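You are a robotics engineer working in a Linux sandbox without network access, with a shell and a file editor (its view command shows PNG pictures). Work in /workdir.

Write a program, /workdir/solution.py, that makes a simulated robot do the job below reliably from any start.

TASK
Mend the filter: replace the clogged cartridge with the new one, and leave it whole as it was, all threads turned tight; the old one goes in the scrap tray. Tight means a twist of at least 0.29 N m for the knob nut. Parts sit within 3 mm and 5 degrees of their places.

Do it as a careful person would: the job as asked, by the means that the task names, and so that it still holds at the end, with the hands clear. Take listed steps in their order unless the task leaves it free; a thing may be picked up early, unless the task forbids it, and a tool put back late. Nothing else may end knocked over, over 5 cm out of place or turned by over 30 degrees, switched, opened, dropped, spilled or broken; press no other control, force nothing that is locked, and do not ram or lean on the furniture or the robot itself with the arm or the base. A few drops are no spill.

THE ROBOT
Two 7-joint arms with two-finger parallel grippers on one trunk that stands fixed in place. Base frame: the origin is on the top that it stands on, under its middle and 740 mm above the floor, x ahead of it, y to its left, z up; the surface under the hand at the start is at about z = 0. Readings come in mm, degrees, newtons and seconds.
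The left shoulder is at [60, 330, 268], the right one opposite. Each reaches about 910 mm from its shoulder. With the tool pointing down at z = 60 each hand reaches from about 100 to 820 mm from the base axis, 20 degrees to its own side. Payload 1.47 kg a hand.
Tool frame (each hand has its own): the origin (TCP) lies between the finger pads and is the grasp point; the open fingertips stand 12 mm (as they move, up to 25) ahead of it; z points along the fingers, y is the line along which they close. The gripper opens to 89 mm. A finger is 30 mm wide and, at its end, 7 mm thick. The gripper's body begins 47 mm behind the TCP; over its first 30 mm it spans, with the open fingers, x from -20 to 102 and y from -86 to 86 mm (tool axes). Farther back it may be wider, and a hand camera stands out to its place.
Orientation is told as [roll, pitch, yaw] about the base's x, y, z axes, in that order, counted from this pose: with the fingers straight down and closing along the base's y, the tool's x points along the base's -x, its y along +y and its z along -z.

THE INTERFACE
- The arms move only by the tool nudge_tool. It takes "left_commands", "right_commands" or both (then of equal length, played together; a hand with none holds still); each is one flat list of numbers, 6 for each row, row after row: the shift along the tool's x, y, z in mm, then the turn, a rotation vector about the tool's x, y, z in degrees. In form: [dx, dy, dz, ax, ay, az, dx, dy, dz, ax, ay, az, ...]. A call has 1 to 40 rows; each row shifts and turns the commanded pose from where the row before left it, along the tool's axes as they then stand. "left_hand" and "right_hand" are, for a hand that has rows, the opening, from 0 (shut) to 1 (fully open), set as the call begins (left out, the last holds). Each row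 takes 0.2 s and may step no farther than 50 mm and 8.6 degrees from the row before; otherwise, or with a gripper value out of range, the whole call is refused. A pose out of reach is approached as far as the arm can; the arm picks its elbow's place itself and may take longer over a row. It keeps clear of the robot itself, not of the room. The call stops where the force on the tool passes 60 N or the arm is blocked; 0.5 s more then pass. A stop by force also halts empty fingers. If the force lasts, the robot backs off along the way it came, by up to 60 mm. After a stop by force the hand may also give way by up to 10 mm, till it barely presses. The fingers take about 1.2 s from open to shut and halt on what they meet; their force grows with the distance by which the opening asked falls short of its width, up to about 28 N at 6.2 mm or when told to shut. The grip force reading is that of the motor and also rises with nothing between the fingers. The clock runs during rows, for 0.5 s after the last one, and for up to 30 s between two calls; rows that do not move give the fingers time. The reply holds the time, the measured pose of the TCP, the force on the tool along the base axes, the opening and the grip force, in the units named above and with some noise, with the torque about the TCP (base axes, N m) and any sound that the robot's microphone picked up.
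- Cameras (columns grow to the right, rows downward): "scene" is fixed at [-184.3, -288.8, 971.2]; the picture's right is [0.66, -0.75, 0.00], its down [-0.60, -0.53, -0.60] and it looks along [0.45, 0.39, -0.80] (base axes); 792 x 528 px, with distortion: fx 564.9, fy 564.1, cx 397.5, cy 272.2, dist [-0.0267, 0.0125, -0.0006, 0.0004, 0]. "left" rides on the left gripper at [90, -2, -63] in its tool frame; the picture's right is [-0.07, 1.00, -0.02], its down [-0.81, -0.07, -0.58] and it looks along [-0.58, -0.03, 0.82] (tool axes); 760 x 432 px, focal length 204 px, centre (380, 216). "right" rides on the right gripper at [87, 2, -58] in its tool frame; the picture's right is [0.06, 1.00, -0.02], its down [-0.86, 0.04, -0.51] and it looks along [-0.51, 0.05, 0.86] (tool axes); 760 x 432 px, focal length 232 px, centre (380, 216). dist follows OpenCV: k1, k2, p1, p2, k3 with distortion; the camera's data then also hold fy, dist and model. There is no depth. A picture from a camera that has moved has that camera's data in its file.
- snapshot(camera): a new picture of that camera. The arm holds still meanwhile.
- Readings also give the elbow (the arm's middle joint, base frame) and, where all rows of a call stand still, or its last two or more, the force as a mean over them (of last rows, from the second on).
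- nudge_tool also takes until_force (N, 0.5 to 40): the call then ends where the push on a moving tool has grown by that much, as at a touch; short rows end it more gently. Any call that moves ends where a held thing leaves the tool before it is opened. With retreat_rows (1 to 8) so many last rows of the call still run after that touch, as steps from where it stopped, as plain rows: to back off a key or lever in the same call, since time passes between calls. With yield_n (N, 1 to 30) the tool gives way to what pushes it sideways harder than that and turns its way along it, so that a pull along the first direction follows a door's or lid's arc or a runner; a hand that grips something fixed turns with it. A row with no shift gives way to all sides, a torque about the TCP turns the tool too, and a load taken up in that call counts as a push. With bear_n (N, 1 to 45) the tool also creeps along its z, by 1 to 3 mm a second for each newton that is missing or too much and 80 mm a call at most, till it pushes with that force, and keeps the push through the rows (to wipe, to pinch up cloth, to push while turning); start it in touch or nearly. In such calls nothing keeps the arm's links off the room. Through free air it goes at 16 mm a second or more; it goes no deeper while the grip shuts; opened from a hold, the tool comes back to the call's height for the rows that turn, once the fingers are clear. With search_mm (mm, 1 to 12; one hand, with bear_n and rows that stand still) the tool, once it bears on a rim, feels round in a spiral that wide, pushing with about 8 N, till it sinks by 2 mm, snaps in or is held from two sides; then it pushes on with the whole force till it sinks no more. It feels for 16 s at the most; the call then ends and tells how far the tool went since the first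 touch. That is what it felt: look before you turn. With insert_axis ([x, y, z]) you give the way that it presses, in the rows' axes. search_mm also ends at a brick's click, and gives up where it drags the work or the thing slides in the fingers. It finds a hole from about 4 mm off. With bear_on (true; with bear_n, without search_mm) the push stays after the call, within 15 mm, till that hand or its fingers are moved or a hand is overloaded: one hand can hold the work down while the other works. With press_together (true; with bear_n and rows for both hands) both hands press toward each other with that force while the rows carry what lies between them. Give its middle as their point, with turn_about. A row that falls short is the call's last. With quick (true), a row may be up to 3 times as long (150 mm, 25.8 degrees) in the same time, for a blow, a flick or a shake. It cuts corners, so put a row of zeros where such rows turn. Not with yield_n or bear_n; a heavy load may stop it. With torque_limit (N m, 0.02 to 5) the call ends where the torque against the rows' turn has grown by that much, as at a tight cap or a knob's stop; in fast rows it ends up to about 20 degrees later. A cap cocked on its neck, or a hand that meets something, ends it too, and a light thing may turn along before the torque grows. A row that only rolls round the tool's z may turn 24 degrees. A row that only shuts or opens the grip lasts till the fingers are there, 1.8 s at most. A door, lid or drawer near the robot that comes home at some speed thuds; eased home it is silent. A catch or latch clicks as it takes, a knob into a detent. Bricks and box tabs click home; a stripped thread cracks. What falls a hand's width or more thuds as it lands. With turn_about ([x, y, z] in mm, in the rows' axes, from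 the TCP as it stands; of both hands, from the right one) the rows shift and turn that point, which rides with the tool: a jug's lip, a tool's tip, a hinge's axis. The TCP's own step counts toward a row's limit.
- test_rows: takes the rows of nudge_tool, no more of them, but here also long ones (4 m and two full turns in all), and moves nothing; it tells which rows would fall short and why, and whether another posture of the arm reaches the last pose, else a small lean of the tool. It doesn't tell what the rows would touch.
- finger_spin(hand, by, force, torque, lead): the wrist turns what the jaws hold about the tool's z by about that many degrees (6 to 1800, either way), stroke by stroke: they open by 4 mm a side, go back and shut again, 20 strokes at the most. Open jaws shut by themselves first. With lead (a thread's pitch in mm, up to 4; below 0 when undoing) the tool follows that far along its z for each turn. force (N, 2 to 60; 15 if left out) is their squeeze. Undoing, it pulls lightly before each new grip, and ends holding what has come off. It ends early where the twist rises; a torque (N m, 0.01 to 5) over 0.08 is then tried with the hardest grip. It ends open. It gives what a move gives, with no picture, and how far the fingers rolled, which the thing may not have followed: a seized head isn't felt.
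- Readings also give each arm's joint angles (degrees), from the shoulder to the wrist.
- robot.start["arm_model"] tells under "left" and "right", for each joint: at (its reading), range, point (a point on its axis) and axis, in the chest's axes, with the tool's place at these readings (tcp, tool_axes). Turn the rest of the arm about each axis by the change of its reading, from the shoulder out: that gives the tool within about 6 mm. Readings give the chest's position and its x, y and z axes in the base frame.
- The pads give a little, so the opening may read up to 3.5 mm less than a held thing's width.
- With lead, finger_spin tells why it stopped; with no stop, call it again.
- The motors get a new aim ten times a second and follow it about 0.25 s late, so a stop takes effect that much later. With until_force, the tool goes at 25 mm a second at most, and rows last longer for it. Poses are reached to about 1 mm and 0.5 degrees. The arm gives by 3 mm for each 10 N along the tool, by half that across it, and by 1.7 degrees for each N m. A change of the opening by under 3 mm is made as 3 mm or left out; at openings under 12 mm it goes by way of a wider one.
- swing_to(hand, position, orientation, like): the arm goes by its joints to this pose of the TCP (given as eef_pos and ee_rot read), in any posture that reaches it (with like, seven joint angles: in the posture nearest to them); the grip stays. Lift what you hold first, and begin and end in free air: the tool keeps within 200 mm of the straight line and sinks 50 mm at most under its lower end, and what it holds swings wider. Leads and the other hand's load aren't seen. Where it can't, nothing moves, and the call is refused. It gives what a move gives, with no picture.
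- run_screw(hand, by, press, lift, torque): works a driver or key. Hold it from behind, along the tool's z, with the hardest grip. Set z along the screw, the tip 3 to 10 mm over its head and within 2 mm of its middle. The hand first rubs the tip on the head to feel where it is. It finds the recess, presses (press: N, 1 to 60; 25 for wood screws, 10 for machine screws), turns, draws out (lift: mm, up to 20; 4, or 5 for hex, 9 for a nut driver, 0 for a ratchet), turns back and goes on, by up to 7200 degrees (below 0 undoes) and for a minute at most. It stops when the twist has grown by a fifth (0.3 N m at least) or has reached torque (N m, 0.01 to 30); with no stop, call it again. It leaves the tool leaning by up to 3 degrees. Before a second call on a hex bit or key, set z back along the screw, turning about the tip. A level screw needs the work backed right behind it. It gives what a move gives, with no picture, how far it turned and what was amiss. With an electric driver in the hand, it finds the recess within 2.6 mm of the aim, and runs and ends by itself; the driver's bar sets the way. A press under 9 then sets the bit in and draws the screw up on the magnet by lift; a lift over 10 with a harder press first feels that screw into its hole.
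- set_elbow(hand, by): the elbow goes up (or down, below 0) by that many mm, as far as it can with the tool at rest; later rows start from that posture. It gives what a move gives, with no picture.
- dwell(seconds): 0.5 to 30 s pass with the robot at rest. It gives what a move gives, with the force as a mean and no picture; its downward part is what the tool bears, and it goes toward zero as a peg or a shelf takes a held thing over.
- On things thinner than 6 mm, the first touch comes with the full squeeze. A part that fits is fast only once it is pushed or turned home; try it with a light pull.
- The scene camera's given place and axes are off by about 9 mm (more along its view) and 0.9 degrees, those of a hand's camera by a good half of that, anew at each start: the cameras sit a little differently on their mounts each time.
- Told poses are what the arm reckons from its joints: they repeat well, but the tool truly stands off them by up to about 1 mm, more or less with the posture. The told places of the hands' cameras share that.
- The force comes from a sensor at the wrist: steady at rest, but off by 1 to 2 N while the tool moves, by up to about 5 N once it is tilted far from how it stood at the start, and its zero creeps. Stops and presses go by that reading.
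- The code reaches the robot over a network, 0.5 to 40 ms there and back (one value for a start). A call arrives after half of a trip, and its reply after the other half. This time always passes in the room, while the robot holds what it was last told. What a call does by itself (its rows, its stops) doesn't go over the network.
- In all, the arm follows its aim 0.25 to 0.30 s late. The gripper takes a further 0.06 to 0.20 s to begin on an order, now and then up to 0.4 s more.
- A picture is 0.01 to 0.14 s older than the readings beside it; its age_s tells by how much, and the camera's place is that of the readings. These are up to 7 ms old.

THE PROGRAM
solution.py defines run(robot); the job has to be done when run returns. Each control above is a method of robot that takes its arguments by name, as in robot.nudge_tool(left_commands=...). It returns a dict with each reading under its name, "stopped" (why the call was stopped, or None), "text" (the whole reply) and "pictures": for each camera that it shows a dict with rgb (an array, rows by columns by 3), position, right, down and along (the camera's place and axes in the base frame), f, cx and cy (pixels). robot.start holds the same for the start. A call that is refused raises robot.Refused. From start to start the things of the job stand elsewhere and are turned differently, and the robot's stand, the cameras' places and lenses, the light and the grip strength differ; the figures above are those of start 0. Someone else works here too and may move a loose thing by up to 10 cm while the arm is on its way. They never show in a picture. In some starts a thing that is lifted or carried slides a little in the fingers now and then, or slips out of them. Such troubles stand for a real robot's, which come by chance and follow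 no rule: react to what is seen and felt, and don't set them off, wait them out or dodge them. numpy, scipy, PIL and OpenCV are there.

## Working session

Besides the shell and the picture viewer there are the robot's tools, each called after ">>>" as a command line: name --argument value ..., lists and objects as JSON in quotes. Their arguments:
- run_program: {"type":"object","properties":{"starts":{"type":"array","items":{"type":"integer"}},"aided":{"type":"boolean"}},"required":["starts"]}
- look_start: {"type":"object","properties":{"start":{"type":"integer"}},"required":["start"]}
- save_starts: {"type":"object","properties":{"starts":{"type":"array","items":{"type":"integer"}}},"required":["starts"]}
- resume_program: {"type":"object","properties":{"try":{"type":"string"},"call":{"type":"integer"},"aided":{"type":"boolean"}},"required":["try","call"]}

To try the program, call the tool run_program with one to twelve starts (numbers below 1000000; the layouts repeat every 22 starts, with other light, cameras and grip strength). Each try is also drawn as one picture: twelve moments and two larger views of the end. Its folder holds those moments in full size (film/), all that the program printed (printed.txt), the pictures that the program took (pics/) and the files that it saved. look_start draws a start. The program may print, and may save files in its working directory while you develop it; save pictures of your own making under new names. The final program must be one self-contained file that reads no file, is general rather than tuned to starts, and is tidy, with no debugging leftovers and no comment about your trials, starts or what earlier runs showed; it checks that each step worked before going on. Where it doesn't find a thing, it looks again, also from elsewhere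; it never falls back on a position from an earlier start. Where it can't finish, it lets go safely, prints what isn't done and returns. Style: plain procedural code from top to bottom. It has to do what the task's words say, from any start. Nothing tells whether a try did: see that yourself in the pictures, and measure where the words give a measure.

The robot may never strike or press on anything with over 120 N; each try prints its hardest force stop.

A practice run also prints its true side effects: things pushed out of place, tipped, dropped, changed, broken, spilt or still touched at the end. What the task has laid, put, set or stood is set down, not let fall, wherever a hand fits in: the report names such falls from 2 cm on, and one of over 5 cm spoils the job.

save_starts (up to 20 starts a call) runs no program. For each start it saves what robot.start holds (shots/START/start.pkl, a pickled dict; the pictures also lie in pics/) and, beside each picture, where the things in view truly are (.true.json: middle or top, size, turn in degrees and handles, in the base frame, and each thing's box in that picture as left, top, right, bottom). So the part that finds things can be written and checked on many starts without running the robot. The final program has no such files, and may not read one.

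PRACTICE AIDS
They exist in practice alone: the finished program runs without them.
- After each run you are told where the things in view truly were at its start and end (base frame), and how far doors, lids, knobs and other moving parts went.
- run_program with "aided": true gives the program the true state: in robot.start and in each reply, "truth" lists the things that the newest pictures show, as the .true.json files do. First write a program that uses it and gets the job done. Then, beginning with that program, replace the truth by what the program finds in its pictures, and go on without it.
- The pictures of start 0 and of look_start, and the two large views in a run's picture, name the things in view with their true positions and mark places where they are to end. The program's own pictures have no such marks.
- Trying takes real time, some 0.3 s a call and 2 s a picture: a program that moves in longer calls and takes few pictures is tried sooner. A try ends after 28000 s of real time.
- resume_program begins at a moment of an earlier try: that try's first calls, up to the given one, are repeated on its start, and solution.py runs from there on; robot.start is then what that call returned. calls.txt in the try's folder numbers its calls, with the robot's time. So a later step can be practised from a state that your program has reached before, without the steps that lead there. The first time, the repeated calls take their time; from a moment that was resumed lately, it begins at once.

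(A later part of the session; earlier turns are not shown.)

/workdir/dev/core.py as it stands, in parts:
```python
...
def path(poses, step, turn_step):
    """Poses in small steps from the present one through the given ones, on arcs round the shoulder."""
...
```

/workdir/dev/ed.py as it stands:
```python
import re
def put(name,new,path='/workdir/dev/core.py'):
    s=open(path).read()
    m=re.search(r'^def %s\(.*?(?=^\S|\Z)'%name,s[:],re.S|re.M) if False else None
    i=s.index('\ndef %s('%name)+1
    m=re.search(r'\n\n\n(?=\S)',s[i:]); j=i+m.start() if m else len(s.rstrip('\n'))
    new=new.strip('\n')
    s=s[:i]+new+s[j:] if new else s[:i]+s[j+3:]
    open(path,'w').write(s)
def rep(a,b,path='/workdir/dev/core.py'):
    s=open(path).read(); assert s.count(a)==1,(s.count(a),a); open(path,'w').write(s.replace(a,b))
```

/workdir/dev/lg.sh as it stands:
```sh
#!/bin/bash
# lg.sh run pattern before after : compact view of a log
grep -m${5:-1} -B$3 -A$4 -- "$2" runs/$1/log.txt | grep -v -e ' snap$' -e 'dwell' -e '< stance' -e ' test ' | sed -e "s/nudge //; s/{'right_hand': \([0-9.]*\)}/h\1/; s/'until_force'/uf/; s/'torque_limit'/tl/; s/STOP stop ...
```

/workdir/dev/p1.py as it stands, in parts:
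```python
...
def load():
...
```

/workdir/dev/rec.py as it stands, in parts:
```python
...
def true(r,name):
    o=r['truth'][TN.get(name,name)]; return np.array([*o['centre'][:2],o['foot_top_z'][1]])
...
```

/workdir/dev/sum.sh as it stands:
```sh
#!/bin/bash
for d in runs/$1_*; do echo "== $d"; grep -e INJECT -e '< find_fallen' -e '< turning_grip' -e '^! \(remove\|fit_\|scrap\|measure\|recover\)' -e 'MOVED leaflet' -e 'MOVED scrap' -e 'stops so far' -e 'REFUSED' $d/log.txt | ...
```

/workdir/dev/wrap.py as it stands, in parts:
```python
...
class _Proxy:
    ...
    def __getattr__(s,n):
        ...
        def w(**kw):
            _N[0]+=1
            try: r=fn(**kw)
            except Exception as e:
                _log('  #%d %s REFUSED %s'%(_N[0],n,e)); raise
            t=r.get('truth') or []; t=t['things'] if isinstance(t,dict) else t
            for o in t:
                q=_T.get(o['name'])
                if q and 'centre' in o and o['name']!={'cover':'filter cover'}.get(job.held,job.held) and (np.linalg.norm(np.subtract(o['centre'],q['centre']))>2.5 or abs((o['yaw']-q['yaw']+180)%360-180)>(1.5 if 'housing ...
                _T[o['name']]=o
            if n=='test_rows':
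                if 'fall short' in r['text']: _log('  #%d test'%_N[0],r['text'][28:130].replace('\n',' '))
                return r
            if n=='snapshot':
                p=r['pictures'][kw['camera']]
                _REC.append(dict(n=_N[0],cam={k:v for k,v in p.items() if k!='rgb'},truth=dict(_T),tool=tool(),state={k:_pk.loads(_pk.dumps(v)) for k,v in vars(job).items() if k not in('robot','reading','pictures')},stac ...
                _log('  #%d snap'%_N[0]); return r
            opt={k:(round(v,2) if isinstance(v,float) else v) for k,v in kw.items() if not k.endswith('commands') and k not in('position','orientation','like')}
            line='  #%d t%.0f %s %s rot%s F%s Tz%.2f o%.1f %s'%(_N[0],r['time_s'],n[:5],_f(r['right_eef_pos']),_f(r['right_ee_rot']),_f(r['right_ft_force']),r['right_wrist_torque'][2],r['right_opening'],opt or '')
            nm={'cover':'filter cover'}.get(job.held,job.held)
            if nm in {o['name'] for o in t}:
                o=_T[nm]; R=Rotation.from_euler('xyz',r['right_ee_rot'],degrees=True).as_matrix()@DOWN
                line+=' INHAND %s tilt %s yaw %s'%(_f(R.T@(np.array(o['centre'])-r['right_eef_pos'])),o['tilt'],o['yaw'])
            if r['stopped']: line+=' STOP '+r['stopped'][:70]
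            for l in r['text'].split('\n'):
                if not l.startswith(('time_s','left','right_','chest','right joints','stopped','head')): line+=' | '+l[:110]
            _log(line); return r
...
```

```bash
cd /workdir && sed -n 480,991p dev/core.py
```

```text
            back, side = np.mgrid[0:211:15, -225:226:15].reshape(2, -1)
            places = foot[:2] + np.c_[back, side] @ turn[:2, :2].T
            leaflet = np.c_[places, np.full(len(back), 10), job.table + np.minimum(1.6 * back, 270)]
    return leaflet


# ---------------------------------------------------------------- getting ready

def clear_arms():
    """stand the left arm aside and ready the right one"""
    rows = {f"{hand}_commands": [0, 0, -max(0, 390 - job.reading[f"{hand}_eef_pos"][2]) / 8, 0, 0, 0] * 8
            for hand in ("left", "right")}
    job.reading = job.robot.nudge_tool(left_hand=1, right_hand=1, **rows)
    for _ in range(2):
        swing("left", (430, 330, 390, 0, 0), [0, -20, 0, 112, 0, 88, 0])
        swing("left", (0, 690, 390, 100, 0), [-100, -20, 0, 112, 0, 88, 0])
        aside = swing("left", (-250, 830, 310, 122, 0), [-122, 21, 0, 74, 0, 85, 0])
        if swing("right", SURVEY[0], WORKING_POSTURE) and aside:
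            return
    raise Trouble("the arms cannot take their working postures")


def survey():
    """Find the filter, the new cartridge, the tray and the leaflet roughly."""
    job.top, job.survey = {}, list(sweep())
    for name, height in ((NUT, "fitted"), (NEW, "height"), (TRAY, "height")):
        for picture in job.survey:
            found = find(picture, name, np.array([300, 0, job.table + size(name, height)]), 420)
            if found is not None:
                job.top[name] = found
                break
        else:
            raise Trouble(f"the {name} is not to be seen")
    stack_under_nut()
    place, turn = tool()
    job.eye = turn.T @ (job.survey[-1]["position"] - place)
    job.leaflet = map_leaflet(job.survey[:3])


def solve_sights(sights, touched):
    """The camera's true seat and the knob's place that fit the sights best; tells whether they do fit."""
    def errors(v):
        misses = [project(picture, v[6:], v[:6]) - pixel for picture, pixel in sights]
        return np.concatenate([*misses, v[:3] / 10, v[3:6], [0 if touched is None else 2 * (v[8] - touched)]])

    fit = least_squares(errors, np.r_[job.fix, job.top[NUT]])
    if len(sights) < 4 or np.abs(fit.fun[:-7]).max() > 2.5:
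        return False
    job.fix, job.top[NUT] = fit.x[:6], fit.x[6:]
    stack_under_nut()
    return True


def calibrate():
    """See the knob's hole from several sides and touch its top, to learn its place and the camera's seat."""
    locate(NUT)
    sights = []
    for height, twist in ((260, 0), (120, 90), (None, 90), (120, -90), (None, -90)):
        if height:
            picture = look_down_on(job.top[NUT], height, twist)
        else:
            travel(stance_at(NUT, job.top[NUT], 45 * UP, [0], twist=twist))
            picture = look()
        hole = find(picture, NUT, job.top[NUT], 10)
        if hole is not None:
            sights.append((picture, project(picture, hole, job.fix)))
    if not solve_sights(sights, None):
        raise Trouble("the sights of the knob nut do not agree")
    pose = np.r_[job.top[NUT] + FINGERTIP * UP, here()[3], 0]
    move(at_height(pose, pose[2] + 20))
    jaws(18)
    touched = here()[2] - FINGERTIP if feel(at_height(pose, pose[2] - 18), step=2, force=3) else None
    move(at_height(pose, pose[2] + 20))
    jaws(89)
    if touched is None or not solve_sights(sights, touched):
        raise Trouble("the knob nut is not felt where it was seen")


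# ---------------------------------------------------------------- handling parts

def close_in(name, pose, above):
    """Bring the open fingers round a part, looking twice on the way that it stays where it was seen."""
    move(at_height(pose, job.top[name][2] + above + 35), step=30)
    z = height_of(name, job.top[name], 12)
    if z is None or feel(at_height(pose, z + above)):
        return False
    z = height_of(name, at_height(job.top[name], z), 3)
    if z is not None:
        job.top[name][2] = z
    return z is not None


def grip(name, leans=LEANS, twist=0):
    """Take a standing part by its top."""
    job.lost = name
    for _ in range(3):
        locate(name)
        above = SHAPES[name]["above"]
        pose = stance_at(name, job.top[name] + above * UP, 0 * UP, leans, twist=twist, lift=size(name, "height") - 15)
        travel(pose, size(name, "width") + 22)
        if close_in(name, pose, above + (min(4, abs(pose[4]) / 4) if name in (NUT, COVER) else 0)):
            jaws(0)
            if abs(job.reading["right_opening"] - size(name, "width")) < 5:
                place, turn = tool()
                job.lost, job.held, job.lean = None, name, pose[4]
                job.offset = turn.T @ (job.top[name] - place) * [1, 0, 1]
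                return
            jaws(size(name, "width") + 22)
    raise Trouble(f"the {name} cannot be gripped")


def release():
    """Let go of the held part and draw back."""
    name, job.held = job.held, None
    place, turn = tool()
    job.top[name] = place + turn @ job.offset
    jaws(job.reading["right_opening"] + 20)
    rise()


def check_standing(name):
    """See that a part stands where it was left."""
    seen = find(look(), name, job.top[name], 0)
    if seen is None or apart(seen, job.top[name]) > 12:
        job.lost = name
        raise Trouble(f"the {name} does not stand where it was left")


def set_down(spots, floor):
    """Set the held part on the first of the spots that the hand can get at."""
    name = job.held
    rise()
    for spot in spots:
        pose = stance(at_height(spot, floor + size(name, "height")), job.offset, [job.lean])
        if pose is not None:
            travel(pose)
            move(at_height(pose, pose[2] + 22), step=30)
            if not feel(at_height(pose, pose[2] - 12), step=3):
                raise Trouble(f"nothing bears the {name} where it was to stand")
            job.offset += tool()[1][2] * (pose[2] - here()[2])
            release()
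            return
    raise Trouble(f"there is no room to set the {name} down")


def park():
    name = job.held
    set_down(free_spots(name), job.table)
    check_standing(name)


def take_upright(name):
    """Grip a part with the fingers straight down; one in an awkward place is first brought out of it."""
    grip(name)
    if job.lean:
        park()
        grip(name, [0])


def lower_over_rod(seat):
    """Lower the held part over the rod till its top is seen at the height `seat`."""
    name = job.held
    pose = stance_at(ROD, at_height(job.top[ROD], seat), job.offset, [0])
    travel(pose)
    for feeling_round in (False, False, True):
        if feeling_round:
            nudge(np.zeros((3, 6)), bear_n=5, search_mm=5)
            pose = here()
        feel(at_height(pose, seat + job.offset[2] - 5))
        place, turn = tool()
        seen = height_of(name, place + turn @ job.offset, 14)
        if seen is not None:
            job.offset[2] = place[2] - seen  # it may have slid in the fingers
        if place[2] - job.offset[2] < seat + 2.2:
            return
    raise Trouble(f"the {name} does not go down onto its seat")


def stroke_range():
    """The twists between which the hand can turn on the knob."""
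    pose = here()
    ends = [next((end for end in side * np.array([120, 90, 60, 30])
                  if in_reach([np.r_[pose[:3], azimuth(pose) + end + side * 10, 0]])), 0) for side in (-1, 1)]
    if ends[1] - ends[0] < 60:
        raise Trouble("the hand has no room to turn the knob nut")
    return ends


def roll_to(twist, lead=0.0, **options):
    """Turn the hand about the rod, following a thread's lead; returns why it stopped early, or None."""
    by = twist_of(here()) - twist
    count = int(abs(by) / 23.5) + 1
    return nudge([[0, 0, lead * by / count / 360, 0, 0, by / count]] * count, **options)


def regrip_nut(twist):
    job.held = None
    jaws(size(NUT, "width") + 12)
    if roll_to(twist):
        raise Trouble("the hand met something beside the knob nut")
    job.held = NUT
    jaws(0)


def unscrew():
    """Undo the held nut stroke by stroke till a light pull takes it off the rod."""
    low, high = stroke_range()
    for _ in range(3000 // (high - low)):
        if roll_to(high, PITCH * job.scale):
            raise Trouble("the knob nut does not turn")
        before = here()[2]
        nudge([[0, 0, -0.5, 0, 0, 0]] * 10, until_force=3)
        if here()[2] > before + 3:
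            return
        regrip_nut(low)
    raise Trouble("the knob nut does not come off")


def tighten():
    """Turn the seated nut on in small steps, bearing down so that the housing stays; returns the twist reached."""
    twists = []
    while len(twists) < 4 or len(twists) < 10 and np.mean(twists[-4:]) < TIGHT_AIM:
        nudge([[0, 0, 0, 0, 0, 1.5]] * 2, bear_n=6)
        twists.append(job.reading["right_wrist_torque"][2] - job.torque_zero)
    return np.mean(twists[-4:])


def screw_down():
    """Run the held nut down its thread and tighten it."""
    low, high = stroke_range()
    for _ in range(3000 // (high - low)):
        if roll_to(low, PITCH * job.scale, torque_limit=0.15):
            if twist_of(here()) < low + 25:
                regrip_nut(low + 50)
            if tighten() > TIGHT + 0.04:
                return
        regrip_nut(high)
    raise Trouble("the knob nut does not come tight")


# ---------------------------------------------------------------- fallen parts

def edge_map(picture):
    """Each pixel's edge as a complex number: its strength, and twice the angle of its normal."""
    shades = np.log(picture["rgb"] + 20.0)
    across, down = (ndimage.gaussian_filter(shades, (1, 1, 0), order) for order in ((0, 1, 0), (1, 0, 0)))
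    edges = ndimage.gaussian_filter(((across + 1j * down) ** 2).sum(axis=2), 0.7)
    return edges / (np.abs(edges) + 0.01)


def visible_edges(name, axis, sight):
    """Points on a part's edges, counted from its foot, and their directions, as seen from the side `sight`."""
    body = np.array(BODIES[name]) * job.scale
    side = np.cross(axis, sight) / np.linalg.norm(np.cross(axis, sight))
    spokes = Rotation.from_rotvec(np.arange(0, 360, 18)[:, None] * axis, degrees=True).apply(side)
    points, runs = [], []
    for radius, foot, top in body:
        rim, line = radius * spokes, np.arange(foot + 3, top, 6)[:, None] * axis
        points += [rim + foot * axis, rim + top * axis, line + radius * side, line - radius * side]
        runs += [np.cross(axis, spokes)] * 2 + [np.tile(axis, (len(line), 1))] * 2
    points, runs = np.vstack(points), np.vstack(runs)
    nearer = points[:, None] + np.array([2, 5, 10, 20, 35])[:, None] * sight / np.linalg.norm(sight)
    along, out = (nearer @ axis)[..., None], np.linalg.norm(np.cross(nearer, axis), axis=2)[..., None]
    hidden = ((out < body[:, 0]) & (body[:, 1] < along) & (along < body[:, 2])).any(axis=(1, 2))
    return points[~hidden], runs[~hidden]


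def foot_height(name, tilt):
    """How high the middle of a tilted part's foot is over what it rests on."""
    sin, _, cos = direction(tilt, 0)
    return job.scale * max(radius * sin - level * cos for radius, *levels in BODIES[name] for level in levels)


def fit_body(name, views, place, step):
    """How a part rests near a place: how well its edges show there, its waist's middle, its tilt and its yaw."""
    raised = apart(place, job.top[CUP]) < PLATE_RADIUS or apart(place, job.top[TRAY]) < size(TRAY, "radius")
    floors = job.table + np.array([0, 4, 8] if raised else [0])
    fits = []
    for tilt in RESTS[name]:
        for yaw in range(0, 360, 3 * step if tilt % 180 else 360):
            axis = direction(tilt, yaw)
            waist = size(name, "waist") * axis
            foot = at_height(place - waist, foot_height(name, tilt))
            feet = np.vstack([sheet(foot + floor * UP, 6 * step, step).reshape(-1, 3) for floor in floors])
            score = np.zeros(len(feet))
            for picture, edges in views:
                points, runs = visible_edges(name, axis, picture["position"] - foot)
                runs = project(picture, foot + points + runs, job.fix) - project(picture, foot + points, job.fix)
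                pixels = project(picture, feet[:, None] + points, job.fix)
                seen = ndimage.map_coordinates(edges, [pixels[..., 1], pixels[..., 0]], order=0)
                score += np.maximum(0, -(seen * np.exp(-2j * np.angle(runs @ [1, 1j]))).real).mean(axis=1)
            fits.append((score.max() / len(views), feet[score.argmax()] + waist, tilt, yaw))
    return max(fits, key=lambda fit: fit[0])


def likely_places(name):
    """Where to look for a fallen part: where it was last, then where the table has changed and it may show."""
    yield at_height(job.top[name], job.table + 20)
    views = [(picture, edge_map(picture)) for picture in sweep()]
    points = sheet([330, 0, job.table + 20], 560, 4)
    changes = [colours(now, points) - colours(then, points) for then, (now, _) in zip(job.survey, views)]
    changes = np.linalg.norm([change - np.nanmedian(change, axis=(0, 1)) for change in changes], axis=3)
    change = ndimage.gaussian_filter(np.nan_to_num(np.sort(changes, axis=0)[:2].mean(axis=0)).clip(0, 0.6), 3)
    change[(np.linalg.norm(points[..., :2] - SHOULDER, axis=2) > 800) | (points[..., 0] < -30)] = 0
    fits = []
    for _ in range(20):
        place = points[np.unravel_index(change.argmax(), change.shape)]
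        change[np.linalg.norm(points - place, axis=2) < 40] = 0
        fits.append(fit_body(name, views, place, 5))
    known = [job.top[other] for other in (*BODIES, CUP) if other != name]
    for score, place, _, _ in sorted(fits, key=lambda fit: -fit[0]):
        if score > 0.2 and len(known) < 8 and all(apart(place, other) > 35 for other in known):
            known.append(place)
            yield place


def find_fallen(name):
    """Measure a fallen part from all sides; returns its waist's middle, its tilt and its yaw."""
    for place in likely_places(name):
        views = []
        for lean, twist in ((30, 0), (-10, -120), (-10, -45), (-10, 45), (-10, 120)):
            pose = stance(place, np.array([-60, 0, 205]), [lean, 10], twist=twist)
            if pose is not None:
                travel(pose)
                picture = look()
                views.append((picture, edge_map(picture)))
        if len(views) > 2:
            for step in (5, 2, 2):
                score, place, tilt, yaw = fit_body(name, views, place, step)
            if score > 0.36:
                return place, tilt, yaw
    raise Trouble(f"the {name} is not to be seen")


def turning_grip(name, waist, tilt, yaw):
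    """A pose in which to take a fallen part, the lean at which to set it down, and the tilt that it then has.

    It is turned one rest toward upright, or, where the hand has no room for that, only moved.
    """
    anchor = SHAPES[name]["behind"] * UP
    on_side = RESTS[name][1]
    for goal, margin in ((on_side if tilt > on_side else 0, 5), (tilt, 5), (tilt, -25)):
        for heading, turn in ((yaw, tilt - goal), (yaw + 180, goal - tilt)):
            leans = [lean for lean in (0, 20, -20, 40, -30, 60, -35) if -35 <= lean + turn <= 60]
            pose = stance(waist, anchor, leans, name, lift=60, margins=[margin], headings=[heading] * (tilt < 180))
            if pose is not None:
                return pose, pose[4] + turn, goal
    raise Trouble(f"the hand cannot get at the fallen {name}")


def turn_over(name, waist, tilt, yaw):
    """Take a fallen part across its axis, tip it with the hand and set it on a bare spot."""
    pose, lean, goal = turning_grip(name, waist, tilt, yaw)
    width = 2 * BODIES[name][1][0] * job.scale
    travel(pose, width + 20)
    move(at_height(pose, pose[2] + 60), step=30)
    if feel(pose):
        move(at_height(pose, here()[2] + 3))
    jaws(0)
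    if abs(job.reading["right_opening"] - width) > 8:
        jaws(width + 20)
        return
    job.held, job.lean = name, lean
    waist_height = foot_height(name, goal) + size(name, "waist") * direction(goal, 0)[2]
    job.offset = SHAPES[name]["behind"] * UP + axes(0, lean)[2] * (size(name, "height") - waist_height)
    set_down(free_spots(name), job.table)


def find_again(name):
    """Find a part that went astray, over the rod or on the table, and stand it up if it has fallen over."""
    jaws(89)
    seat = at_height(job.top[ROD], job.table + size(name, "fitted"))
    found = find(look_down_on(seat), name, seat, 0)
    if found is not None and apart(found, seat) < 8:
        job.top[name] = found
        return
    for _ in range(5):
        waist, tilt, yaw = find_fallen(name)
        job.top[name] = at_height(waist, waist[2] - size(name, "waist") + size(name, "height"))
        if tilt == 0 or name == OLD and in_tray(OLD):
            return
        turn_over(name, waist, tilt, yaw)
        jaws(89)
    raise Trouble(f"the {name} cannot be stood up")


# ---------------------------------------------------------------- the steps

def measure_filter():
    """measure the filter"""
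    survey()
    calibrate()
    job.torque_zero = job.reading["right_wrist_torque"][2]
    grip(NUT, [0], twist=-105)
    job.scale = (job.reading["right_opening"] + 0.4) / SHAPES[NUT]["width"]
    job.table = job.top[NUT][2] - size(NUT, "fitted")
    stack_under_nut()
    for name in (NEW, TRAY):
        job.top[name][2] = job.table + size(name, "height")
    job.leaflet = map_leaflet(job.survey[:3])


def remove_nut():
    """take the knob nut off"""
    if on_filter(NUT):
        if not job.held:
            grip(NUT, [0], twist=-105)
        unscrew()
        park()


def remove_cover():
    """take the cover off"""
    if on_filter(COVER):
        grip(COVER, [0])
        job.seat.setdefault(COVER, job.top[COVER][2])
        park()


def scrap_old():
    """put the clogged cartridge in the scrap tray"""
    if not in_tray(OLD):
        top = at_height(job.top[TRAY], job.table + size(OLD, "height"))
        grip(OLD, [stance_at(TRAY, top, 0 * UP, LEANS)[4]])
        job.seat.setdefault(NEW, job.top[OLD][2])
        locate(TRAY)
        set_down([job.top[TRAY], job.top[TRAY] + 20 * direction(90, azimuth(top))], job.table + TRAY_FLOOR)
        check_standing(OLD)


def fit_new():
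    """fit the new cartridge"""
    take_upright(NEW)
    locate(CUP)
    lower_over_rod(job.seat[NEW])
    release()
    check_standing(NEW)


def fit_cover():
    """put the cover back"""
    take_upright(COVER)
    locate(CUP)
    lower_over_rod(job.seat[COVER])
    release()
    check_standing(COVER)


def fit_nut():
    """screw the knob nut on tight"""
    seat = job.seat[COVER] + size(NUT, "height")
    take_upright(NUT)
    if not on_filter(NUT):
        tip, clarity = outline(locate(COVER), size(ROD, "edge"), job.top[ROD], 3.5)
        if clarity:
            job.top[ROD] = tip
        lower_over_rod(seat + THREAD_LENGTH)
    screw_down()
    jaws(size(NUT, "width") + 12)
    seen = height_of(NUT, at_height(job.top[ROD], seat), 8)
    if seen is None or seen > seat + 3:
        raise Trouble("the knob nut does not sit on the cover")
    job.offset[2] = here()[2] - seen
    release()
    check_standing(NUT)


def empty_hand():
    """Leave a nut that is on the rod there, set any other held part down, and draw back."""
    job.lost = job.held or job.lost
    if job.held == NUT and apart(here(), job.top[ROD]) < 8 and here()[2] - job.offset[2] < job.top[ROD][2] + 19:
        release()
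    elif job.held:
        set_down(free_spots(job.held), job.table)
    rise()


def recover():
    """Get back to a state from which a step can be begun anew."""
    empty_hand()
    if job.lost:
        find_again(job.lost)
        job.lost = None


def attempt(step):
    """Do a step, recovering and trying again where it goes wrong; tells whether it is done."""
    for tries in range(4):
        try:
            if tries:
                recover()
            step()
            return True
        except Trouble as trouble:
            print(f"Trying to {step.__doc__}: {trouble}.")
    return False


def withdraw():
    """get the hand clear"""
    empty_hand()
    travel(SURVEY[0])


def run(robot):
    vars(job).update(robot=robot, reading=robot.start, fix=np.zeros(6), scale=0.97, table=-3.0, top={}, seat={},
                     leaflet=np.empty((0, 4)), held=None, lost=None)
    steps = [clear_arms, measure_filter, remove_nut, remove_cover, scrap_old, fit_new, fit_cover, fit_nut]
    while steps and attempt(steps[0]):
        steps.pop(0)
    attempt(withdraw)
    print("Not done: " + "; ".join(step.__doc__ for step in steps) if steps else "The filter is mended.")
```

```bash
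cd /workdir && dev/sum.sh 018 12; for s in 1 12 13; do echo == $s; tail -n 3 runs/018_start$s/log.txt | cut -c1-200; ls -la runs/018_start$s | head -12; cat runs/018_start$s/printed.txt | tail -5; done
```

```text
== runs/018_start1
INJECT clogged
! scrap_old Trouble('the clogged slipped out of the fingers')
 clogged -> [339 8 25 90 120] 
   grip [339 8 35 120 0 0 90] 
  MOVED leaflet [456 218 130] -90 -> [460 218 130] -90 tilt 0 seen at #176
 clogged -> [242 -30 25 90 78] 
   grip [242 -30 35 78 0 0 90] 
 clogged -> [239 -28 25 90 72] 
   grip [239 -28 35 72 0 0 90] 
 clogged -> [240 -29 25 90 78] 
   grip [240 -29 35 78 0 0 90] 
 clogged -> [239 -31 25 90 72] 
== runs/018_start12
INJECT cover
! fit_cover Trouble('the cover slipped out of the fingers')
  #220 t302 nudge [657 -146 233] rot[-3 -8 165] F[-1 2 -1] Tz00 o88  STOP stopped in row 4 (right hand): the f
! recover Trouble('the hand was stopped in row 4 (right hand): the force on the tool passed its limit at 68 N 
  #221 t303 nudge [658 -149 238] rot[-2 -8 166] F[-0 0 0] Tz-03 o88 {'right_hand': 1} | stops so far: 1, the h
  #223 t307 nudge [182 -108 199] rot[-0 7 -118] F[0 0 0] Tz00 o88  | stops so far: 1, the hardest at 68 N
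  #226 t309 nudge [380 -16 224] rot[-0 30 -135] F[0 0 -0] Tz04 o88  | stops so far: 1, the hardest at 68 N
  #229 t313 nudge [413 -75 206] rot[-0 -9 89] F[0 0 0] Tz03 o88  | stops so far: 1, the hardest at 68 N
  #232 t316 nudge [506 -7 205] rot[0 -10 164] F[0 0 0] Tz01 o88  | stops so far: 1, the hardest at 68 N
  #235 t320 nudge [391 109 206] rot[0 -9 -75] F[0 0 -0] Tz00 o88  | stops so far: 1, the hardest at 68 N
  #238 t323 nudge [320 19 207] rot[0 -10 -0] F[0 0 0] Tz01 o88  | stops so far: 1, the hardest at 68 N
  #240 t330 nudge [279 -188 400] rot[0 10 179] F[0 0 0] Tz-01 o88  | stops so far: 1, the hardest at 68 N
== runs/018_start13
INJECT cover
! fit_cover Trouble('the cover slipped out of the fingers')
 cover -> [133 179 21 0 0] 
INJECT nut
! fit_nut Trouble('the nut slipped out of the fingers')
== runs/018_start14
INJECT clogged
! scrap_old Trouble('the clogged slipped out of the fingers')
 clogged -> [258 316 21 90 78] 
   grip [257 312 31 78 20 20 90] 
 clogged -> [238 240 21 90 60] 
   grip [238 240 31 60 0 0 90] 
! recover Trouble('the clogged slipped out of the fingers')
 clogged -> [241 245 21 90 60] 
   grip [241 245 31 60 0 0 90] 
 clogged -> [235 237 21 90 102] 
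   grip [235 237 31 102 0 0 90] 
 clogged -> [239 240 21 90 102] 
== runs/018_start15
INJECT cover
! fit_cover Trouble('the cover slipped out of the fingers')
 cover -> [223 291 19 0 0] 
INJECT nut
! fit_nut Trouble('the nut slipped out of the fingers')
 nut -> [330 -182 16 90 174] 
   grip [330 -182 35 174 0 0 90] 
  MOVED scrap tray [265 -258 9] -85 -> [266 -255 9] -84 tilt 0 seen at #344
 nut -> [332 -175 12 90 174] 
   grip [332 -175 31 174 0 0 90] 
  MOVED scrap tray [266 -255 9] -84 -> [268 -250 9] -84 tilt 0 seen at #368
  MOVED scrap tray [268 -250 9] -84 -> [266 -252 9] -84 tilt 0 seen at #369
== runs/018_start16
INJECT new
! fit_new Trouble('the new slipped out of the fingers')
 new -> [351 199 24 90 198] 
   grip [351 199 34 198 0 0 90] 
 new -> [315 195 24 90 66] 
   grip [315 195 34 66 0 0 90] 
 new -> [315 195 24 90 60] 
   grip [315 195 34 60 0 0 90] 
 new -> [313 197 24 90 66] 
   grip [313 197 34 66 0 0 90] 
 new -> [318 193 24 90 66] 
   grip [318 193 34 66 0 0 90] 
== runs/018_start17
INJECT new
! fit_new Trouble('the new slipped out of the fingers')
 new -> [429 189 24 90 186] 
   grip [424 188 33 186 -30 60 0] 
 new -> [392 152 40 0 0] 
! fit_new Trouble('the hand cannot get at the new')
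 new -> [389 149 40 0 0] 
! fit_new Trouble('the hand cannot get at the new')
 new -> [390 150 40 0 0] 
! fit_new Trouble('the hand cannot get at the new')
== runs/018_start19
INJECT clogged
! scrap_old Trouble('the clogged slipped out of the fingers')
 clogged -> [326 273 25 90 48] 
   grip [326 273 35 48 0 0 90] 
 clogged -> [286 225 25 90 72] 
   grip [286 225 35 72 0 0 90] 
 clogged -> [283 227 25 90 66] 
   grip [283 227 35 66 0 0 90] 
! recover Trouble('the clogged slipped out of the fingers')
 clogged -> [278 214 25 90 246] 
   grip [278 214 35 426 0 0 90] 
 clogged -> [281 225 25 90 246] 
== runs/018_start20
INJECT new
! fit_new Trouble('the new slipped out of the fingers')
 new -> [287 231 18 90 222] 
   grip [280 225 23 402 60 -30 0] 
 new -> [209 150 35 0 0] 
INJECT nut
! fit_nut Trouble('the nut slipped out of the fingers')
 nut -> [355 175 -2 180 0] 
   grip [350 183 13 119 -30 60 90] 
 nut -> [220 155 11 90 132] 
   grip [220 155 30 132 0 0 90] 
 nut -> [223 148 11 90 72] 
== runs/018_start21
INJECT cover
! remove_cover Trouble('the cover slipped out of the fingers')
 cover -> [432 242 23 0 0] 
INJECT cover
! fit_cover Trouble('the cover slipped out of the fingers')
! recover Trouble('the cover is not to be seen')
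! recover Trouble('the cover is not to be seen')
! recover Trouble('the cover is not to be seen')
== 1
! find_again Trouble('the clogged cartridge cannot be stood up')
! recover Trouble('the clogged cartridge cannot be stood up')
  #587 t769 nudge [280.5 -190.0 399.8] rot[-0.2 10.1 -180.0] F[-0.6 -0.3 -0.2] Tz0.00 o88.8 
total 278032
drwxr-xr-x  4 agent agent      4096 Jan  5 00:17 .
drwxr-xr-x 67 agent agent      4096 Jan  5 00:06 ..
-rw-r--r--  1 agent agent     12963 Jan  1  1970 calls.txt
drwxr-xr-x  2 agent agent      4096 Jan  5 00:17 film
-rw-r--r--  1 agent agent   1692160 Jan  1  1970 film.png
-rw-r--r--  1 agent agent     69885 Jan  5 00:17 log.txt
drwxr-xr-x  2 agent agent     12288 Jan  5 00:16 pics
-rw-r--r--  1 agent agent       522 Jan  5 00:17 printed.txt
-rw-r--r--  1 agent agent 282836119 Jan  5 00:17 rec.pkl
-rw-r--r--  1 agent agent     47079 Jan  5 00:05 solution.py
Trying to put the clogged cartridge in the scrap tray: the clogged cartridge slipped out of the fingers.
Trying to put the clogged cartridge in the scrap tray: the clogged cartridge cannot be stood up.
Trying to put the clogged cartridge in the scrap tray: the clogged cartridge cannot be stood up.
Trying to put the clogged cartridge in the scrap tray: the clogged cartridge cannot be stood up.
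Not done: put the clogged cartridge in the scrap tray; fit the new cartridge; put the cover back; screw the knob nut on tight
== 12
  #269 t372 nudge [413.2 -75.7 206.7] rot[-0.5 -10.3 89.2] F[0.6 0.1 0.6] Tz0.03 o88.8  | stops so far: 2, the hardest at 82 N
  #270 snap
< stance [415.3 18.4 15.0] [-60.0 0.0 205.0] [-10.0 10.0] -> [506.5 -7.0 206.5 -15.6 -10.0] 
total 1720
drwxr-xr-x  4 agent agent    4096 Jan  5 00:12 .
drwxr-xr-x 67 agent agent    4096 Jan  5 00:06 ..
-rw-r--r--  1 agent agent    5882 Jan  1  1970 calls.txt
drwxr-xr-x  2 agent agent    4096 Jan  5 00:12 film
-rw-r--r--  1 agent agent 1640917 Jan  1  1970 film.png
-rw-r--r--  1 agent agent   33810 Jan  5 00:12 log.txt
drwxr-xr-x  2 agent agent    4096 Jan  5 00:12 pics
-rw-r--r--  1 agent agent     478 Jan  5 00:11 printed.txt
-rw-r--r--  1 agent agent   47079 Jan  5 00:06 solution.py
Trying to put the cover back: the cover slipped out of the fingers.
Trying to put the cover back: the hand was stopped in row 4 (right hand): the force on the tool passed its limit at 68 N (the readings are from after the stop); the commanded pose is now the measured one.
Trying to put the cover back: the hand was stopped in row 2 (right hand): the force on the tool passed its limit at 82 N (the readings are from after the stop); the commanded pose is now the measured one.
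== 13
  #308 snap
< stance [267.0 123.0 -0.1] [-60.0 0.0 205.0] [-10.0 10.0] -> [361.3 132.0 191.3 5.4 -10.0] 
  #310 t426 nudge [361.6 132.2 201.8] rot[0.2 -10.0 -174.3] F[-1.1 -0.5 0.9] Tz-0.01 o89.0 
total 1848
drwxr-xr-x  4 agent agent    4096 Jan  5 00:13 .
drwxr-xr-x 67 agent agent    4096 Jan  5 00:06 ..
-rw-r--r--  1 agent agent    6753 Jan  1  1970 calls.txt
drwxr-xr-x  2 agent agent    4096 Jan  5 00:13 film
-rw-r--r--  1 agent agent 1765466 Jan  1  1970 film.png
-rw-r--r--  1 agent agent   37412 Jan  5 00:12 log.txt
drwxr-xr-x  2 agent agent    4096 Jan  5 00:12 pics
-rw-r--r--  1 agent agent     148 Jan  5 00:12 printed.txt
-rw-r--r--  1 agent agent   47079 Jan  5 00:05 solution.py
Trying to put the cover back: the cover slipped out of the fingers.
Trying to screw the knob nut on tight: the knob nut slipped out of the fingers.
```

```bash
cd /workdir && du -sh runs; df -h . | tail -1; free -m | head -2; python3 - <<'E'
import sys; sys.path.insert(0,'dev')
from ed import *
rep("if k not in('robot','reading','pictures')","if k not in('robot','reading','pictures','survey')",'dev/wrap.py')
E
W=200 dev/lg.sh 018_start12 INJECT 2 30
```

```text
5.2G	runs
/dev/vda        252G  6.8G   75G   9% /
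               total        used        free      shared  buff/cache   available
Mem:            3983         341        3420          13         452        3642
#176 t238 [415.2 17.7 247.0] rot[-0.8 54.7 148.1] F[-1.4 0.3 -2.9] Tz0.11 o30.4  IN [-1.7 0.4 42.6] tilt 55 yaw -166.0
#177 t239 [415.3 18.7 163.8] rot[0.4 55.2 149.0] F[-1.2 0.2 -3.1] Tz0.12 o30.4  IN [-1.9 0.1 42.4] tilt 55 yaw -165.0
INJECT cover
#178 t240 [415.2 18.5 163.3] rot[0.4 55.1 149.0] F[-1.3 0.2 -1.9] Tz0.11 o88.8 h1.0 IN [9.7 32.8 248.9] tilt 96 yaw -124.0 | heard: thud
#179 t242 [415.3 18.4 163.3] rot[0.4 55.1 149.0] F[-1.4 0.1 -1.8] Tz0.13 o0.0 h0.0 IN [9.6 32.8 248.8] tilt 96 yaw -124.0
! fit_cover Trouble('the cover slipped out of the fingers')
> recover
#180 t243 [414.5 18.4 197.8] rot[0.4 55.0 149.1] F[-1.1 -0.1 -1.7] Tz0.12 o0.0 
> find_again cover
#181 t245 [414.7 18.5 197.8] rot[0.4 55.1 149.0] F[-1.0 0.2 -1.6] Tz0.09 o88.8 h1.0
#183 t248 [184.0 -107.0 198.3] rot[-0.1 8.4 -118.8] F[0.4 0.7 0.2] Tz0.01 o88.8 
< find cover [221.5 -38.1 134.4] 0 -> None  TRUE [577.0 -119.0 89.0] tilt 96
#186 t250 [379.0 -17.5 222.0] rot[0.3 29.5 -135.4] F[0.0 0.6 -0.3] Tz0.00 o88.8 
#189 t255 [414.5 -76.1 206.1] rot[0.3 -10.3 89.2] F[0.3 0.7 0.4] Tz0.01 o88.8 
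#192 t258 [506.4 -6.7 207.0] rot[-0.2 -9.7 164.5] F[0.3 0.9 0.8] Tz0.00 o88.8 
#195 t262 [392.3 109.9 206.8] rot[0.0 -9.9 -75.4] F[0.1 0.6 0.2] Tz0.00 o88.8 
#198 t264 [320.0 19.2 205.6] rot[-0.1 -10.2 -0.7] F[0.1 0.5 0.0] Tz0.00 o88.8 
> fit_body cover [({'position': array([411.3,   [415.3 18.4 15.0] 5
> fit_body cover [({'position': array([411.3,   [430.3 43.4 34.3] 2
> fit_body cover [({'position': array([411.3,   [434.3 55.4 34.3] 2
#200 t272 [279.7 -189.3 401.4] rot[0.2 9.9 -179.9] F[0.1 0.9 0.3] Tz0.00 o88.8 
```

```bash
cd /workdir && grep -n -e '< stance' -e ' test ' -e 'turning_grip' runs/018_start16/log.txt | sed -n '/315/,$p' | cut -c1-190 | head -30; python3 -c "
import pickle
s=pickle.load(open('shots/0/start.pkl','rb'))
for j in s['arm_model']['right']['joints'] if 'joints' in s['arm_model']['right'] else s['arm_model']['right'].items(): print(j)
"; cat dev/kin.py
```

```text
225:< stance [315.0 195.0 146.7] [0.0 -0.0 6.7] [8.0 0.0] -> [314.1 195.2 153.3 -10.9 8.0] 
236:< stance [357.8 -16.9 281.3] [89.0 6.1 -60.4] [8.0] -> [298.5 -70.5 209.1 46.4 8.0] 
240:< stance [313.6 195.5 16.9] [-60.0 0.0 205.0] [30.0 10.0] -> [291.6 150.0 224.4 64.2 30.0] 
243:< stance [313.6 195.5 16.9] [-60.0 0.0 205.0] [-10.0 10.0] -> [344.8 106.1 208.4 -70.8 -10.0] 
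246:  #178 test  row 5 (row 5: the arm is stretched; short by 9.0 mm and 0.0 degrees; another posture of the arm reach
247:< stance [313.6 195.5 16.9] [-60.0 0.0 205.0] [-10.0 10.0] -> [408.0 202.5 208.4 4.2 -10.0] 
250:  #182 test  row 6 (row 6: the arm is stretched; short by 11.0 mm and 0.0 degrees; another posture of the arm reac
251:  #183 test  row 6, 8, 9 (row 6: the arm would meet the other arm; short by 4.0 mm and 3.0 degrees; no clear postu
252:  #184 test  row 4, 5, 6, 7, 8 (row 4: the arm is stretched; short by 29.0 mm and 19.0 degrees; no clear posture r
253:  #185 test  row 3, 4, 5, 6, 7 (row 3: the arm is stretched; short by 22.0 mm and 14.0 degrees; no clear posture r
254:  #186 test  row 3, 4, 5, 6, 7 (row 3: the arm is stretched; short by 17.0 mm and 10.0 degrees; no clear posture r
255:  #187 test  row 3, 4, 5, 6 (row 3: the arm is stretched; short by 33.0 mm and 20.0 degrees; no clear posture reac
256:< stance [313.6 195.5 16.9] [-60.0 0.0 205.0] [-10.0 10.0] -> [219.2 188.5 208.4 184.2 -10.0] 
259:< stance [313.6 195.5 16.9] [-60.0 0.0 205.0] [-10.0 10.0] -> [224.2 164.3 208.4 199.2 -10.0] 
267:< stance [351.6 199.5 24.0] [0.0 0.0 10.0] [-30.0 -35.0] new cartridge -> None 
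268:< stance [351.6 199.5 24.0] [0.0 0.0 10.0] [60.0] new cartridge -> None 
269:< stance [351.6 199.5 24.0] [0.0 0.0 10.0] [0.0 20.0 -20.0 40.0 -30.0 60.0 -35.0] new cartridge -> [351.6 199.5 34.0 198.0 0.0] 
270:< turning_grip new cartridge [351.6 199.5 24.0] 90 198 -> [351.6 199.5 34.0 198.0 0.0 0.0 90.0] 
277:< stance [315.0 195.0 85.1] [0.0 0.0 -51.1] [0.0] -> [315.0 195.0 34.0 64.1 0.0] 
285:< stance [315.2 195.1 16.9] [-60.0 0.0 205.0] [30.0 10.0] -> [293.1 149.6 224.4 64.1 30.0] 
288:< stance [315.2 195.1 16.9] [-60.0 0.0 205.0] [-10.0 10.0] -> [346.1 105.6 208.4 -70.9 -10.0] 
291:  #213 test  row 5 (row 5: the arm is stretched; short by 11.0 mm and 0.0 degrees; another posture of the arm reac
292:< stance [315.2 195.1 16.9] [-60.0 0.0 205.0] [-10.0 10.0] -> [409.6 201.8 208.4 4.1 -10.0] 
295:  #217 test  row 6 (row 6: the arm is stretched; short by 11.0 mm and 0.0 degrees; another posture of the arm reac
296:  #218 test  row 8, 9 (row 8: the arm would meet the other arm; short by 23.0 mm and 0.0 degrees; no clear posture
297:  #219 test  row 4, 5, 6, 7, 8 (row 4: the arm is stretched; short by 28.0 mm and 19.0 degrees; no clear posture r
298:  #220 test  row 3, 4, 5, 6, 7 (row 3: the arm is stretched; short by 17.0 mm and 11.0 degrees; no clear posture r
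299:  #221 test  row 3, 4, 5, 6, 7 (row 3: the arm is stretched; short by 17.0 mm and 10.0 degrees; no clear posture r
300:  #222 test  row 3, 4, 5, 6 (row 3: the arm is stretched; short by 34.0 mm and 21.0 degrees; no clear posture reac
301:< stance [315.2 195.1 16.9] [-60.0 0.0 205.0] [-10.0 10.0] -> [220.7 188.3 208.4 184.1 -10.0] 
('at', [43.81, -13.14, -5.61, 103.36, -1.3, 89.67, -141.56])
('range', [[-175.0, 175.0], [-116.0, 118.0], [-175.0, 175.0], [-3.0, 181.0], [-175.0, 175.0], [-95.0, 178.0], [-175.0, 175.0]])
('point', [[60.0, -330.0, 0.0], [60.0, -330.0, 0.0], [12.0, -376.1, 285.4], [52.2, -344.6, 297.2], [322.2, -133.1, 373.0], [322.2, -133.1, 373.0], [381.8, -86.0, 276.1]])
('axis', [[0.0, 0.0, 1.0], [-0.6923, 0.7216, 0.0], [-0.164, -0.1573, 0.9738], [-0.6203, 0.784, 0.0222], [0.7842, 0.6206, -0.005], [-0.6206, 0.7842, -0.0004], [0.0009, 0.0002, -1.0]])
('slides', [False, False, False, False, False, False, False])
('tcp', [382.0, -85.9, 126.3])
('tool_axes', [[-1.0, 0.0014, -0.0009], [0.0014, 1.0, 0.0002], [0.0009, 0.0002, -1.0]])
import numpy as np,pickle
from scipy.spatial.transform import Rotation as Rot
from scipy.optimize import least_squares
st=pickle.load(open('/workdir/shots/0/start.pkl','rb'))
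def fk(h,q):
    m=st['arm_model'][h]; R=np.eye(3); t=np.zeros(3)
    for a,p,q0,qq in zip(m['axis'],m['point'],m['at'],q):
        Q=Rot.from_rotvec(np.array(a)*(qq-q0),degrees=True).as_matrix(); p=np.array(p)
        t=t+R@(p-Q@p); R=R@Q
    return R@m['tcp']+t+[0,0,267.9], R@np.array(m['tool_axes']).T
def frame(psi, lean=0):
    return Rot.from_euler('z', psi, degrees=True).as_matrix() @ Rot.from_euler('y', -lean, degrees=True).as_matrix() @ np.diag([1.,-1,-1])
def ik(h,p,R):
    sg=1 if h=='right' else -1
    a=np.degrees(np.arctan2(p[1]+330*sg,p[0]-60))
    def f(q):
        P,Q=fk(h,q); return np.r_[P-p,300*Rot.from_matrix(Q.T@R).as_rotvec(),q[2]*.1]
    s=least_squares(f,[a*sg,0,0,110,0,70,0]); return s.x.round(1),round(s.cost,3)
if __name__=='__main__':
    print(frame(0,30).round(2))
    for h,p,psi,l in [('right',[330,-150,330],34,0),('right',[320,-60,420],0,10),('right',[320,-260,400],0,10),('right',[320,130,400],0,10),('left',[60,700,380],90,0),('left',[0,690,380],100,0),('left',[330,150,330],-34,0)]:
        print(h,p,ik(h,np.array(p,float),frame(psi,l)))
```

```bash
cd /workdir && W=230 dev/lg.sh 018_start12 '#220 ' 14 1 | grep -v fit_body; python3 - <<'E'
import json,glob
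for f in sorted(glob.glob('/workdir/shots/12/pics/*scene*.true.json')):
    t=json.load(open(f)); t=t['things'] if isinstance(t,dict) else t
    for o in t: print({k:o[k] for k in o if k in('name','centre','size','yaw','foot_top_z')})
E
```

```text
#211 t293 [533.4 -137.3 241.4] rot[-0.1 29.9 -158.2] F[0.3 0.7 -0.4] Tz-0.01 o88.8 
#214 t298 [543.5 -205.8 223.8] rot[0.1 -10.2 67.3] F[0.3 0.4 0.3] Tz0.02 o88.8 
#217 t301 [664.4 -157.1 221.9] rot[-1.0 -8.2 154.4] F[-26.1 -7.2 -0.8] Tz-1.96 o88.8 
#220 t302 [657.3 -146.0 233.6] rot[-3.7 -8.2 165.0] F[-1.3 2.1 -1.1] Tz0.00 o88.8  STOP 4 the force on the tool passed its limit  | stops so far: 1, the hardest at 68 N
! find_fallen Trouble('the hand was stopped in row 4 the force on the tool passed its limit at 68 N (the readings are from after the stop); the commanded pose is now the measured one')
{'name': 'filter housing', 'centre': [222.0, -39.0, 69.0], 'size': [194.0, 107.0, 155.0], 'yaw': -76.0, 'foot_top_z': [-9.0, 146.0]}
{'name': 'new cartridge', 'centre': [295.0, 301.0, 34.0], 'size': [52.0, 52.0, 85.0], 'yaw': -24.0, 'foot_top_z': [-9.0, 77.0]}
{'name': 'filter cover', 'centre': [222.0, -39.0, 98.0], 'size': [80.0, 80.0, 67.0], 'yaw': -76.0, 'foot_top_z': [65.0, 132.0]}
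{'name': 'knob nut', 'centre': [222.0, -39.0, 145.0], 'size': [43.0, 43.0, 23.0], 'yaw': 8.0, 'foot_top_z': [133.0, 157.0]}
{'name': 'clogged cartridge', 'centre': [222.0, -39.0, 59.0], 'size': [52.0, 52.0, 85.0], 'yaw': -76.0, 'foot_top_z': [17.0, 102.0]}
{'name': 'tray', 'size': [173.0, 120.0], 'yaw': -93.0}
{'name': 'scrap tray', 'centre': [266.0, -310.0, 8.0], 'size': [179.0, 126.0, 32.0], 'yaw': -93.0, 'foot_top_z': [-9.0, 24.0]}
{'name': 'leaflet', 'centre': [554.0, 230.0, 124.0], 'size': [420.0, 193.0, 265.0], 'yaw': -70.0, 'foot_top_z': [-9.0, 257.0]}
```

View /workdir/runs/018_start12/film.png

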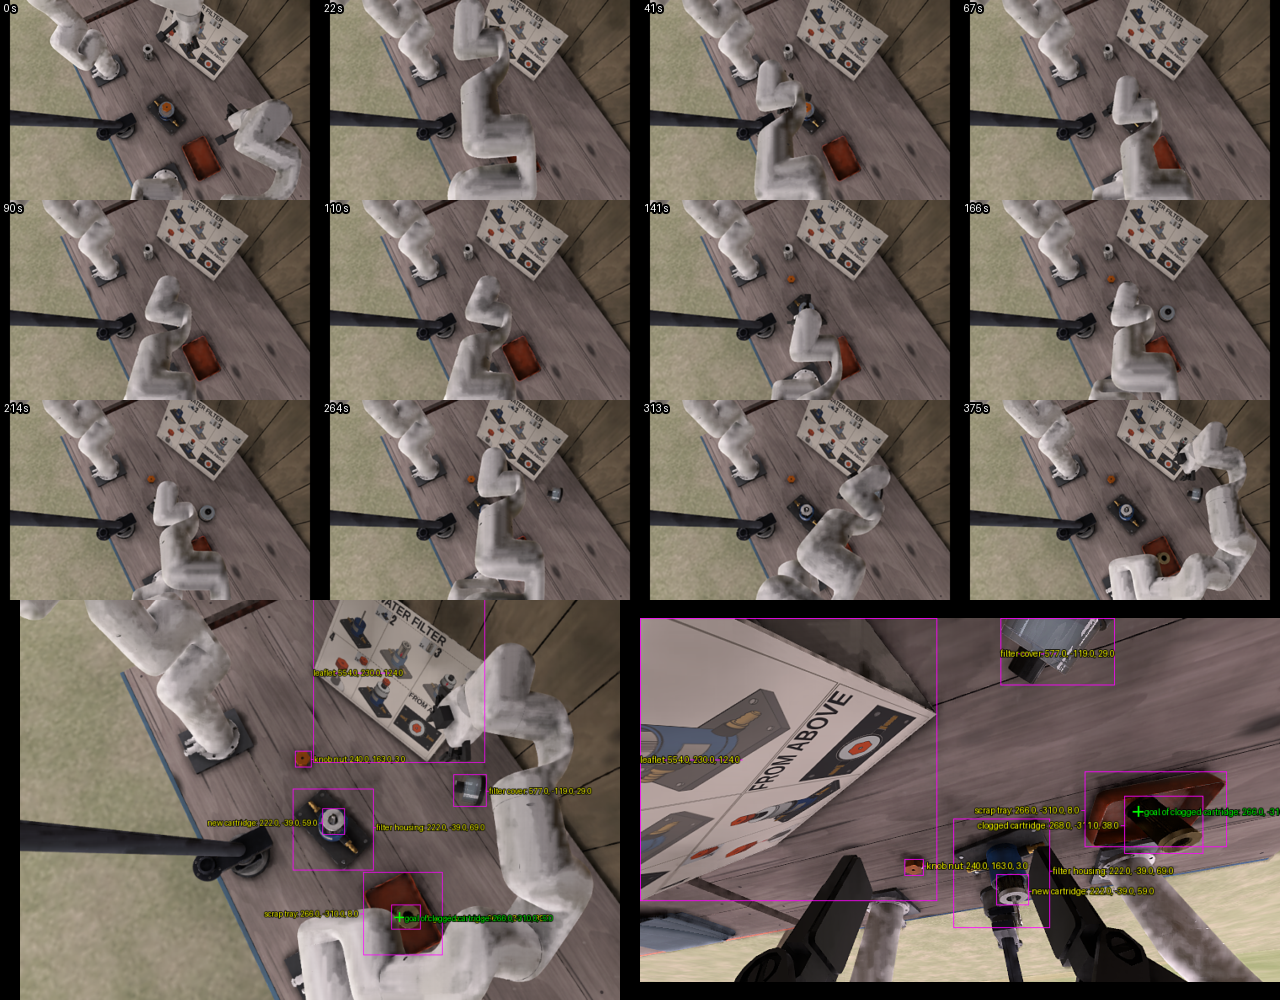

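```bash
cd /workdir && rm -f runs/018_*/rec.pkl; W=170 dev/lg.sh 018_start14 '! recover' 14 0 | grep -v fit_body; echo; W=170 dev/lg.sh 018_start19 '! recover' 14 0 | grep -v fit_body; echo; grep -m1 -B14 'hand cannot get' runs/018_start17/log.txt | cut -c1-190
```

```text
< turning_grip clogged [238.8 240.9 21.8] 90 60 -> [238.8 240.9 31.8 60.0 0.0 0.0 90.0] 
#264 t295 [243.8 238.7 207.7] rot[0.0 -0.2 -120.1] F[0.3 -0.1 0.2] Tz0.00 o72.8 h0.82
#265 t296 [237.9 241.3 91.6] rot[-0.3 0.3 -120.2] F[-0.1 0.1 0.2] Tz0.00 o72.8 
#266 t300 [239.9 240.7 31.4] rot[0.2 0.1 -120.2] F[0.3 0.0 0.0] Tz0.01 o72.8 {uf: 4}
#267 t302 [239.8 240.7 31.7] rot[0.1 0.1 -120.2] F[0.2 -0.3 1.0] Tz0.01 o52.8 h0.0
> set_down  -5.92
#268 t303 [241.0 240.2 106.5] rot[-0.2 -0.3 -120.1] F[0.2 0.2 -0.5] Tz0.00 o16.8  IN [4.6 -2.1 84.5] tilt 90 yaw 151.0 STOP 5 the held thing left the tool; the comma
! set_down Trouble('the clogged slipped out of the fingers')
! turn_over Trouble('the clogged slipped out of the fingers')
! find_again Trouble('the clogged slipped out of the fingers')
! recover Trouble('the clogged slipped out of the fingers')

< turning_grip clogged [283.7 227.3 25.1] 90 66 -> [283.7 227.3 35.1 66.0 0.0 0.0 90.0] 
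#285 t366 [283.6 226.8 202.3] rot[0.1 0.0 -114.1] F[-0.5 -0.2 0.8] Tz-0.01 o70.1 h0.79
#286 t368 [283.8 226.7 94.8] rot[0.1 0.0 -114.2] F[-0.1 -0.4 0.2] Tz0.00 o70.1 
#287 t371 [283.6 226.6 34.8] rot[0.1 0.0 -114.2] F[0.4 -0.2 0.2] Tz0.00 o70.1 {uf: 4}
#288 t373 [283.7 226.6 35.1] rot[0.1 0.0 -114.2] F[0.0 -0.3 1.6] Tz0.00 o50.6 h0.0
> set_down  -1.05
#289 t376 [283.5 227.4 213.8] rot[-0.4 0.0 -114.1] F[-0.1 -0.2 0.4] Tz-0.01 o23.0  IN [-12.7 3.2 188.8] tilt 90 yaw -26.0 STOP 9 the held thing left the tool; the comma |
! set_down Trouble('the clogged slipped out of the fingers')
! turn_over Trouble('the clogged slipped out of the fingers')
! find_again Trouble('the clogged slipped out of the fingers')
! recover Trouble('the clogged slipped out of the fingers')

  #337 test  row 3, 4, 5, 6, 7 (row 3: joint 6, 7 at its end (1 is at the shoulder); short by 36.0 mm and 20.0 deg
  #338 test  row 4, 5, 6, 7, 8 (row 4: joint 6 at its end (1 is at the shoulder); short by 24.0 mm and 18.0 degree
  #339 test  row 3, 4, 5, 6, 7, 8 (row 3: joint 6, 7 at its end (1 is at the shoulder); short by 16.0 mm and 12.0 
  #340 test  row 4, 5, 6, 7, 8 (row 4: joint 6 at its end (1 is at the shoulder); short by 25.0 mm and 23.0 degree
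  #341 test  row 3, 4, 5, 6, 7, 8 (row 3: joint 6, 7 at its end (1 is at the shoulder); short by 21.0 mm and 20.0 
  #342 test  row 4, 5, 6, 7, 8, 9 (row 4: joint 6 at its end (1 is at the shoulder); short by 7.0 mm and 7.0 degre
  #343 test  row 3, 4, 5, 6, 7, 8, 9 (row 3: joint 6, 7 at its end (1 is at the shoulder); short by 12.0 mm and 14
  #344 test  row 4, 5, 6, 7, 8, 9 (row 4: joint 6 at its end (1 is at the shoulder); short by 7.0 mm and 7.0 degre
  #345 test  row 3, 4, 5, 6, 7, 8, 9 (row 3: joint 6, 7 at its end (1 is at the shoulder); short by 16.0 mm and 19
  #346 test  row 5, 6, 7, 8, 9, 10 (row 5: joint 6 at its end (1 is at the shoulder); short by 12.0 mm and 16.0 de
  #347 test  row 3, 4, 5, 6, 7, 8, 9, 10 (row 3: joint 6, 7 at its end (1 is at the shoulder); short by 10.0 mm an
  #348 test  row 5, 6, 7, 8, 9, 10 (row 5: joint 6 at its end (1 is at the shoulder); short by 15.0 mm and 23.0 de
  #349 test  row 3, 4, 5, 6, 7, 8, 9, 10 (row 3: joint 6, 7 at its end (1 is at the shoulder); short by 12.0 mm an
< stance [389.2 149.6 86.2] [0.0 0.0 0.0] [0.0] new cartridge -> None 
! grip Trouble('the hand cannot get at the new cartridge')
```

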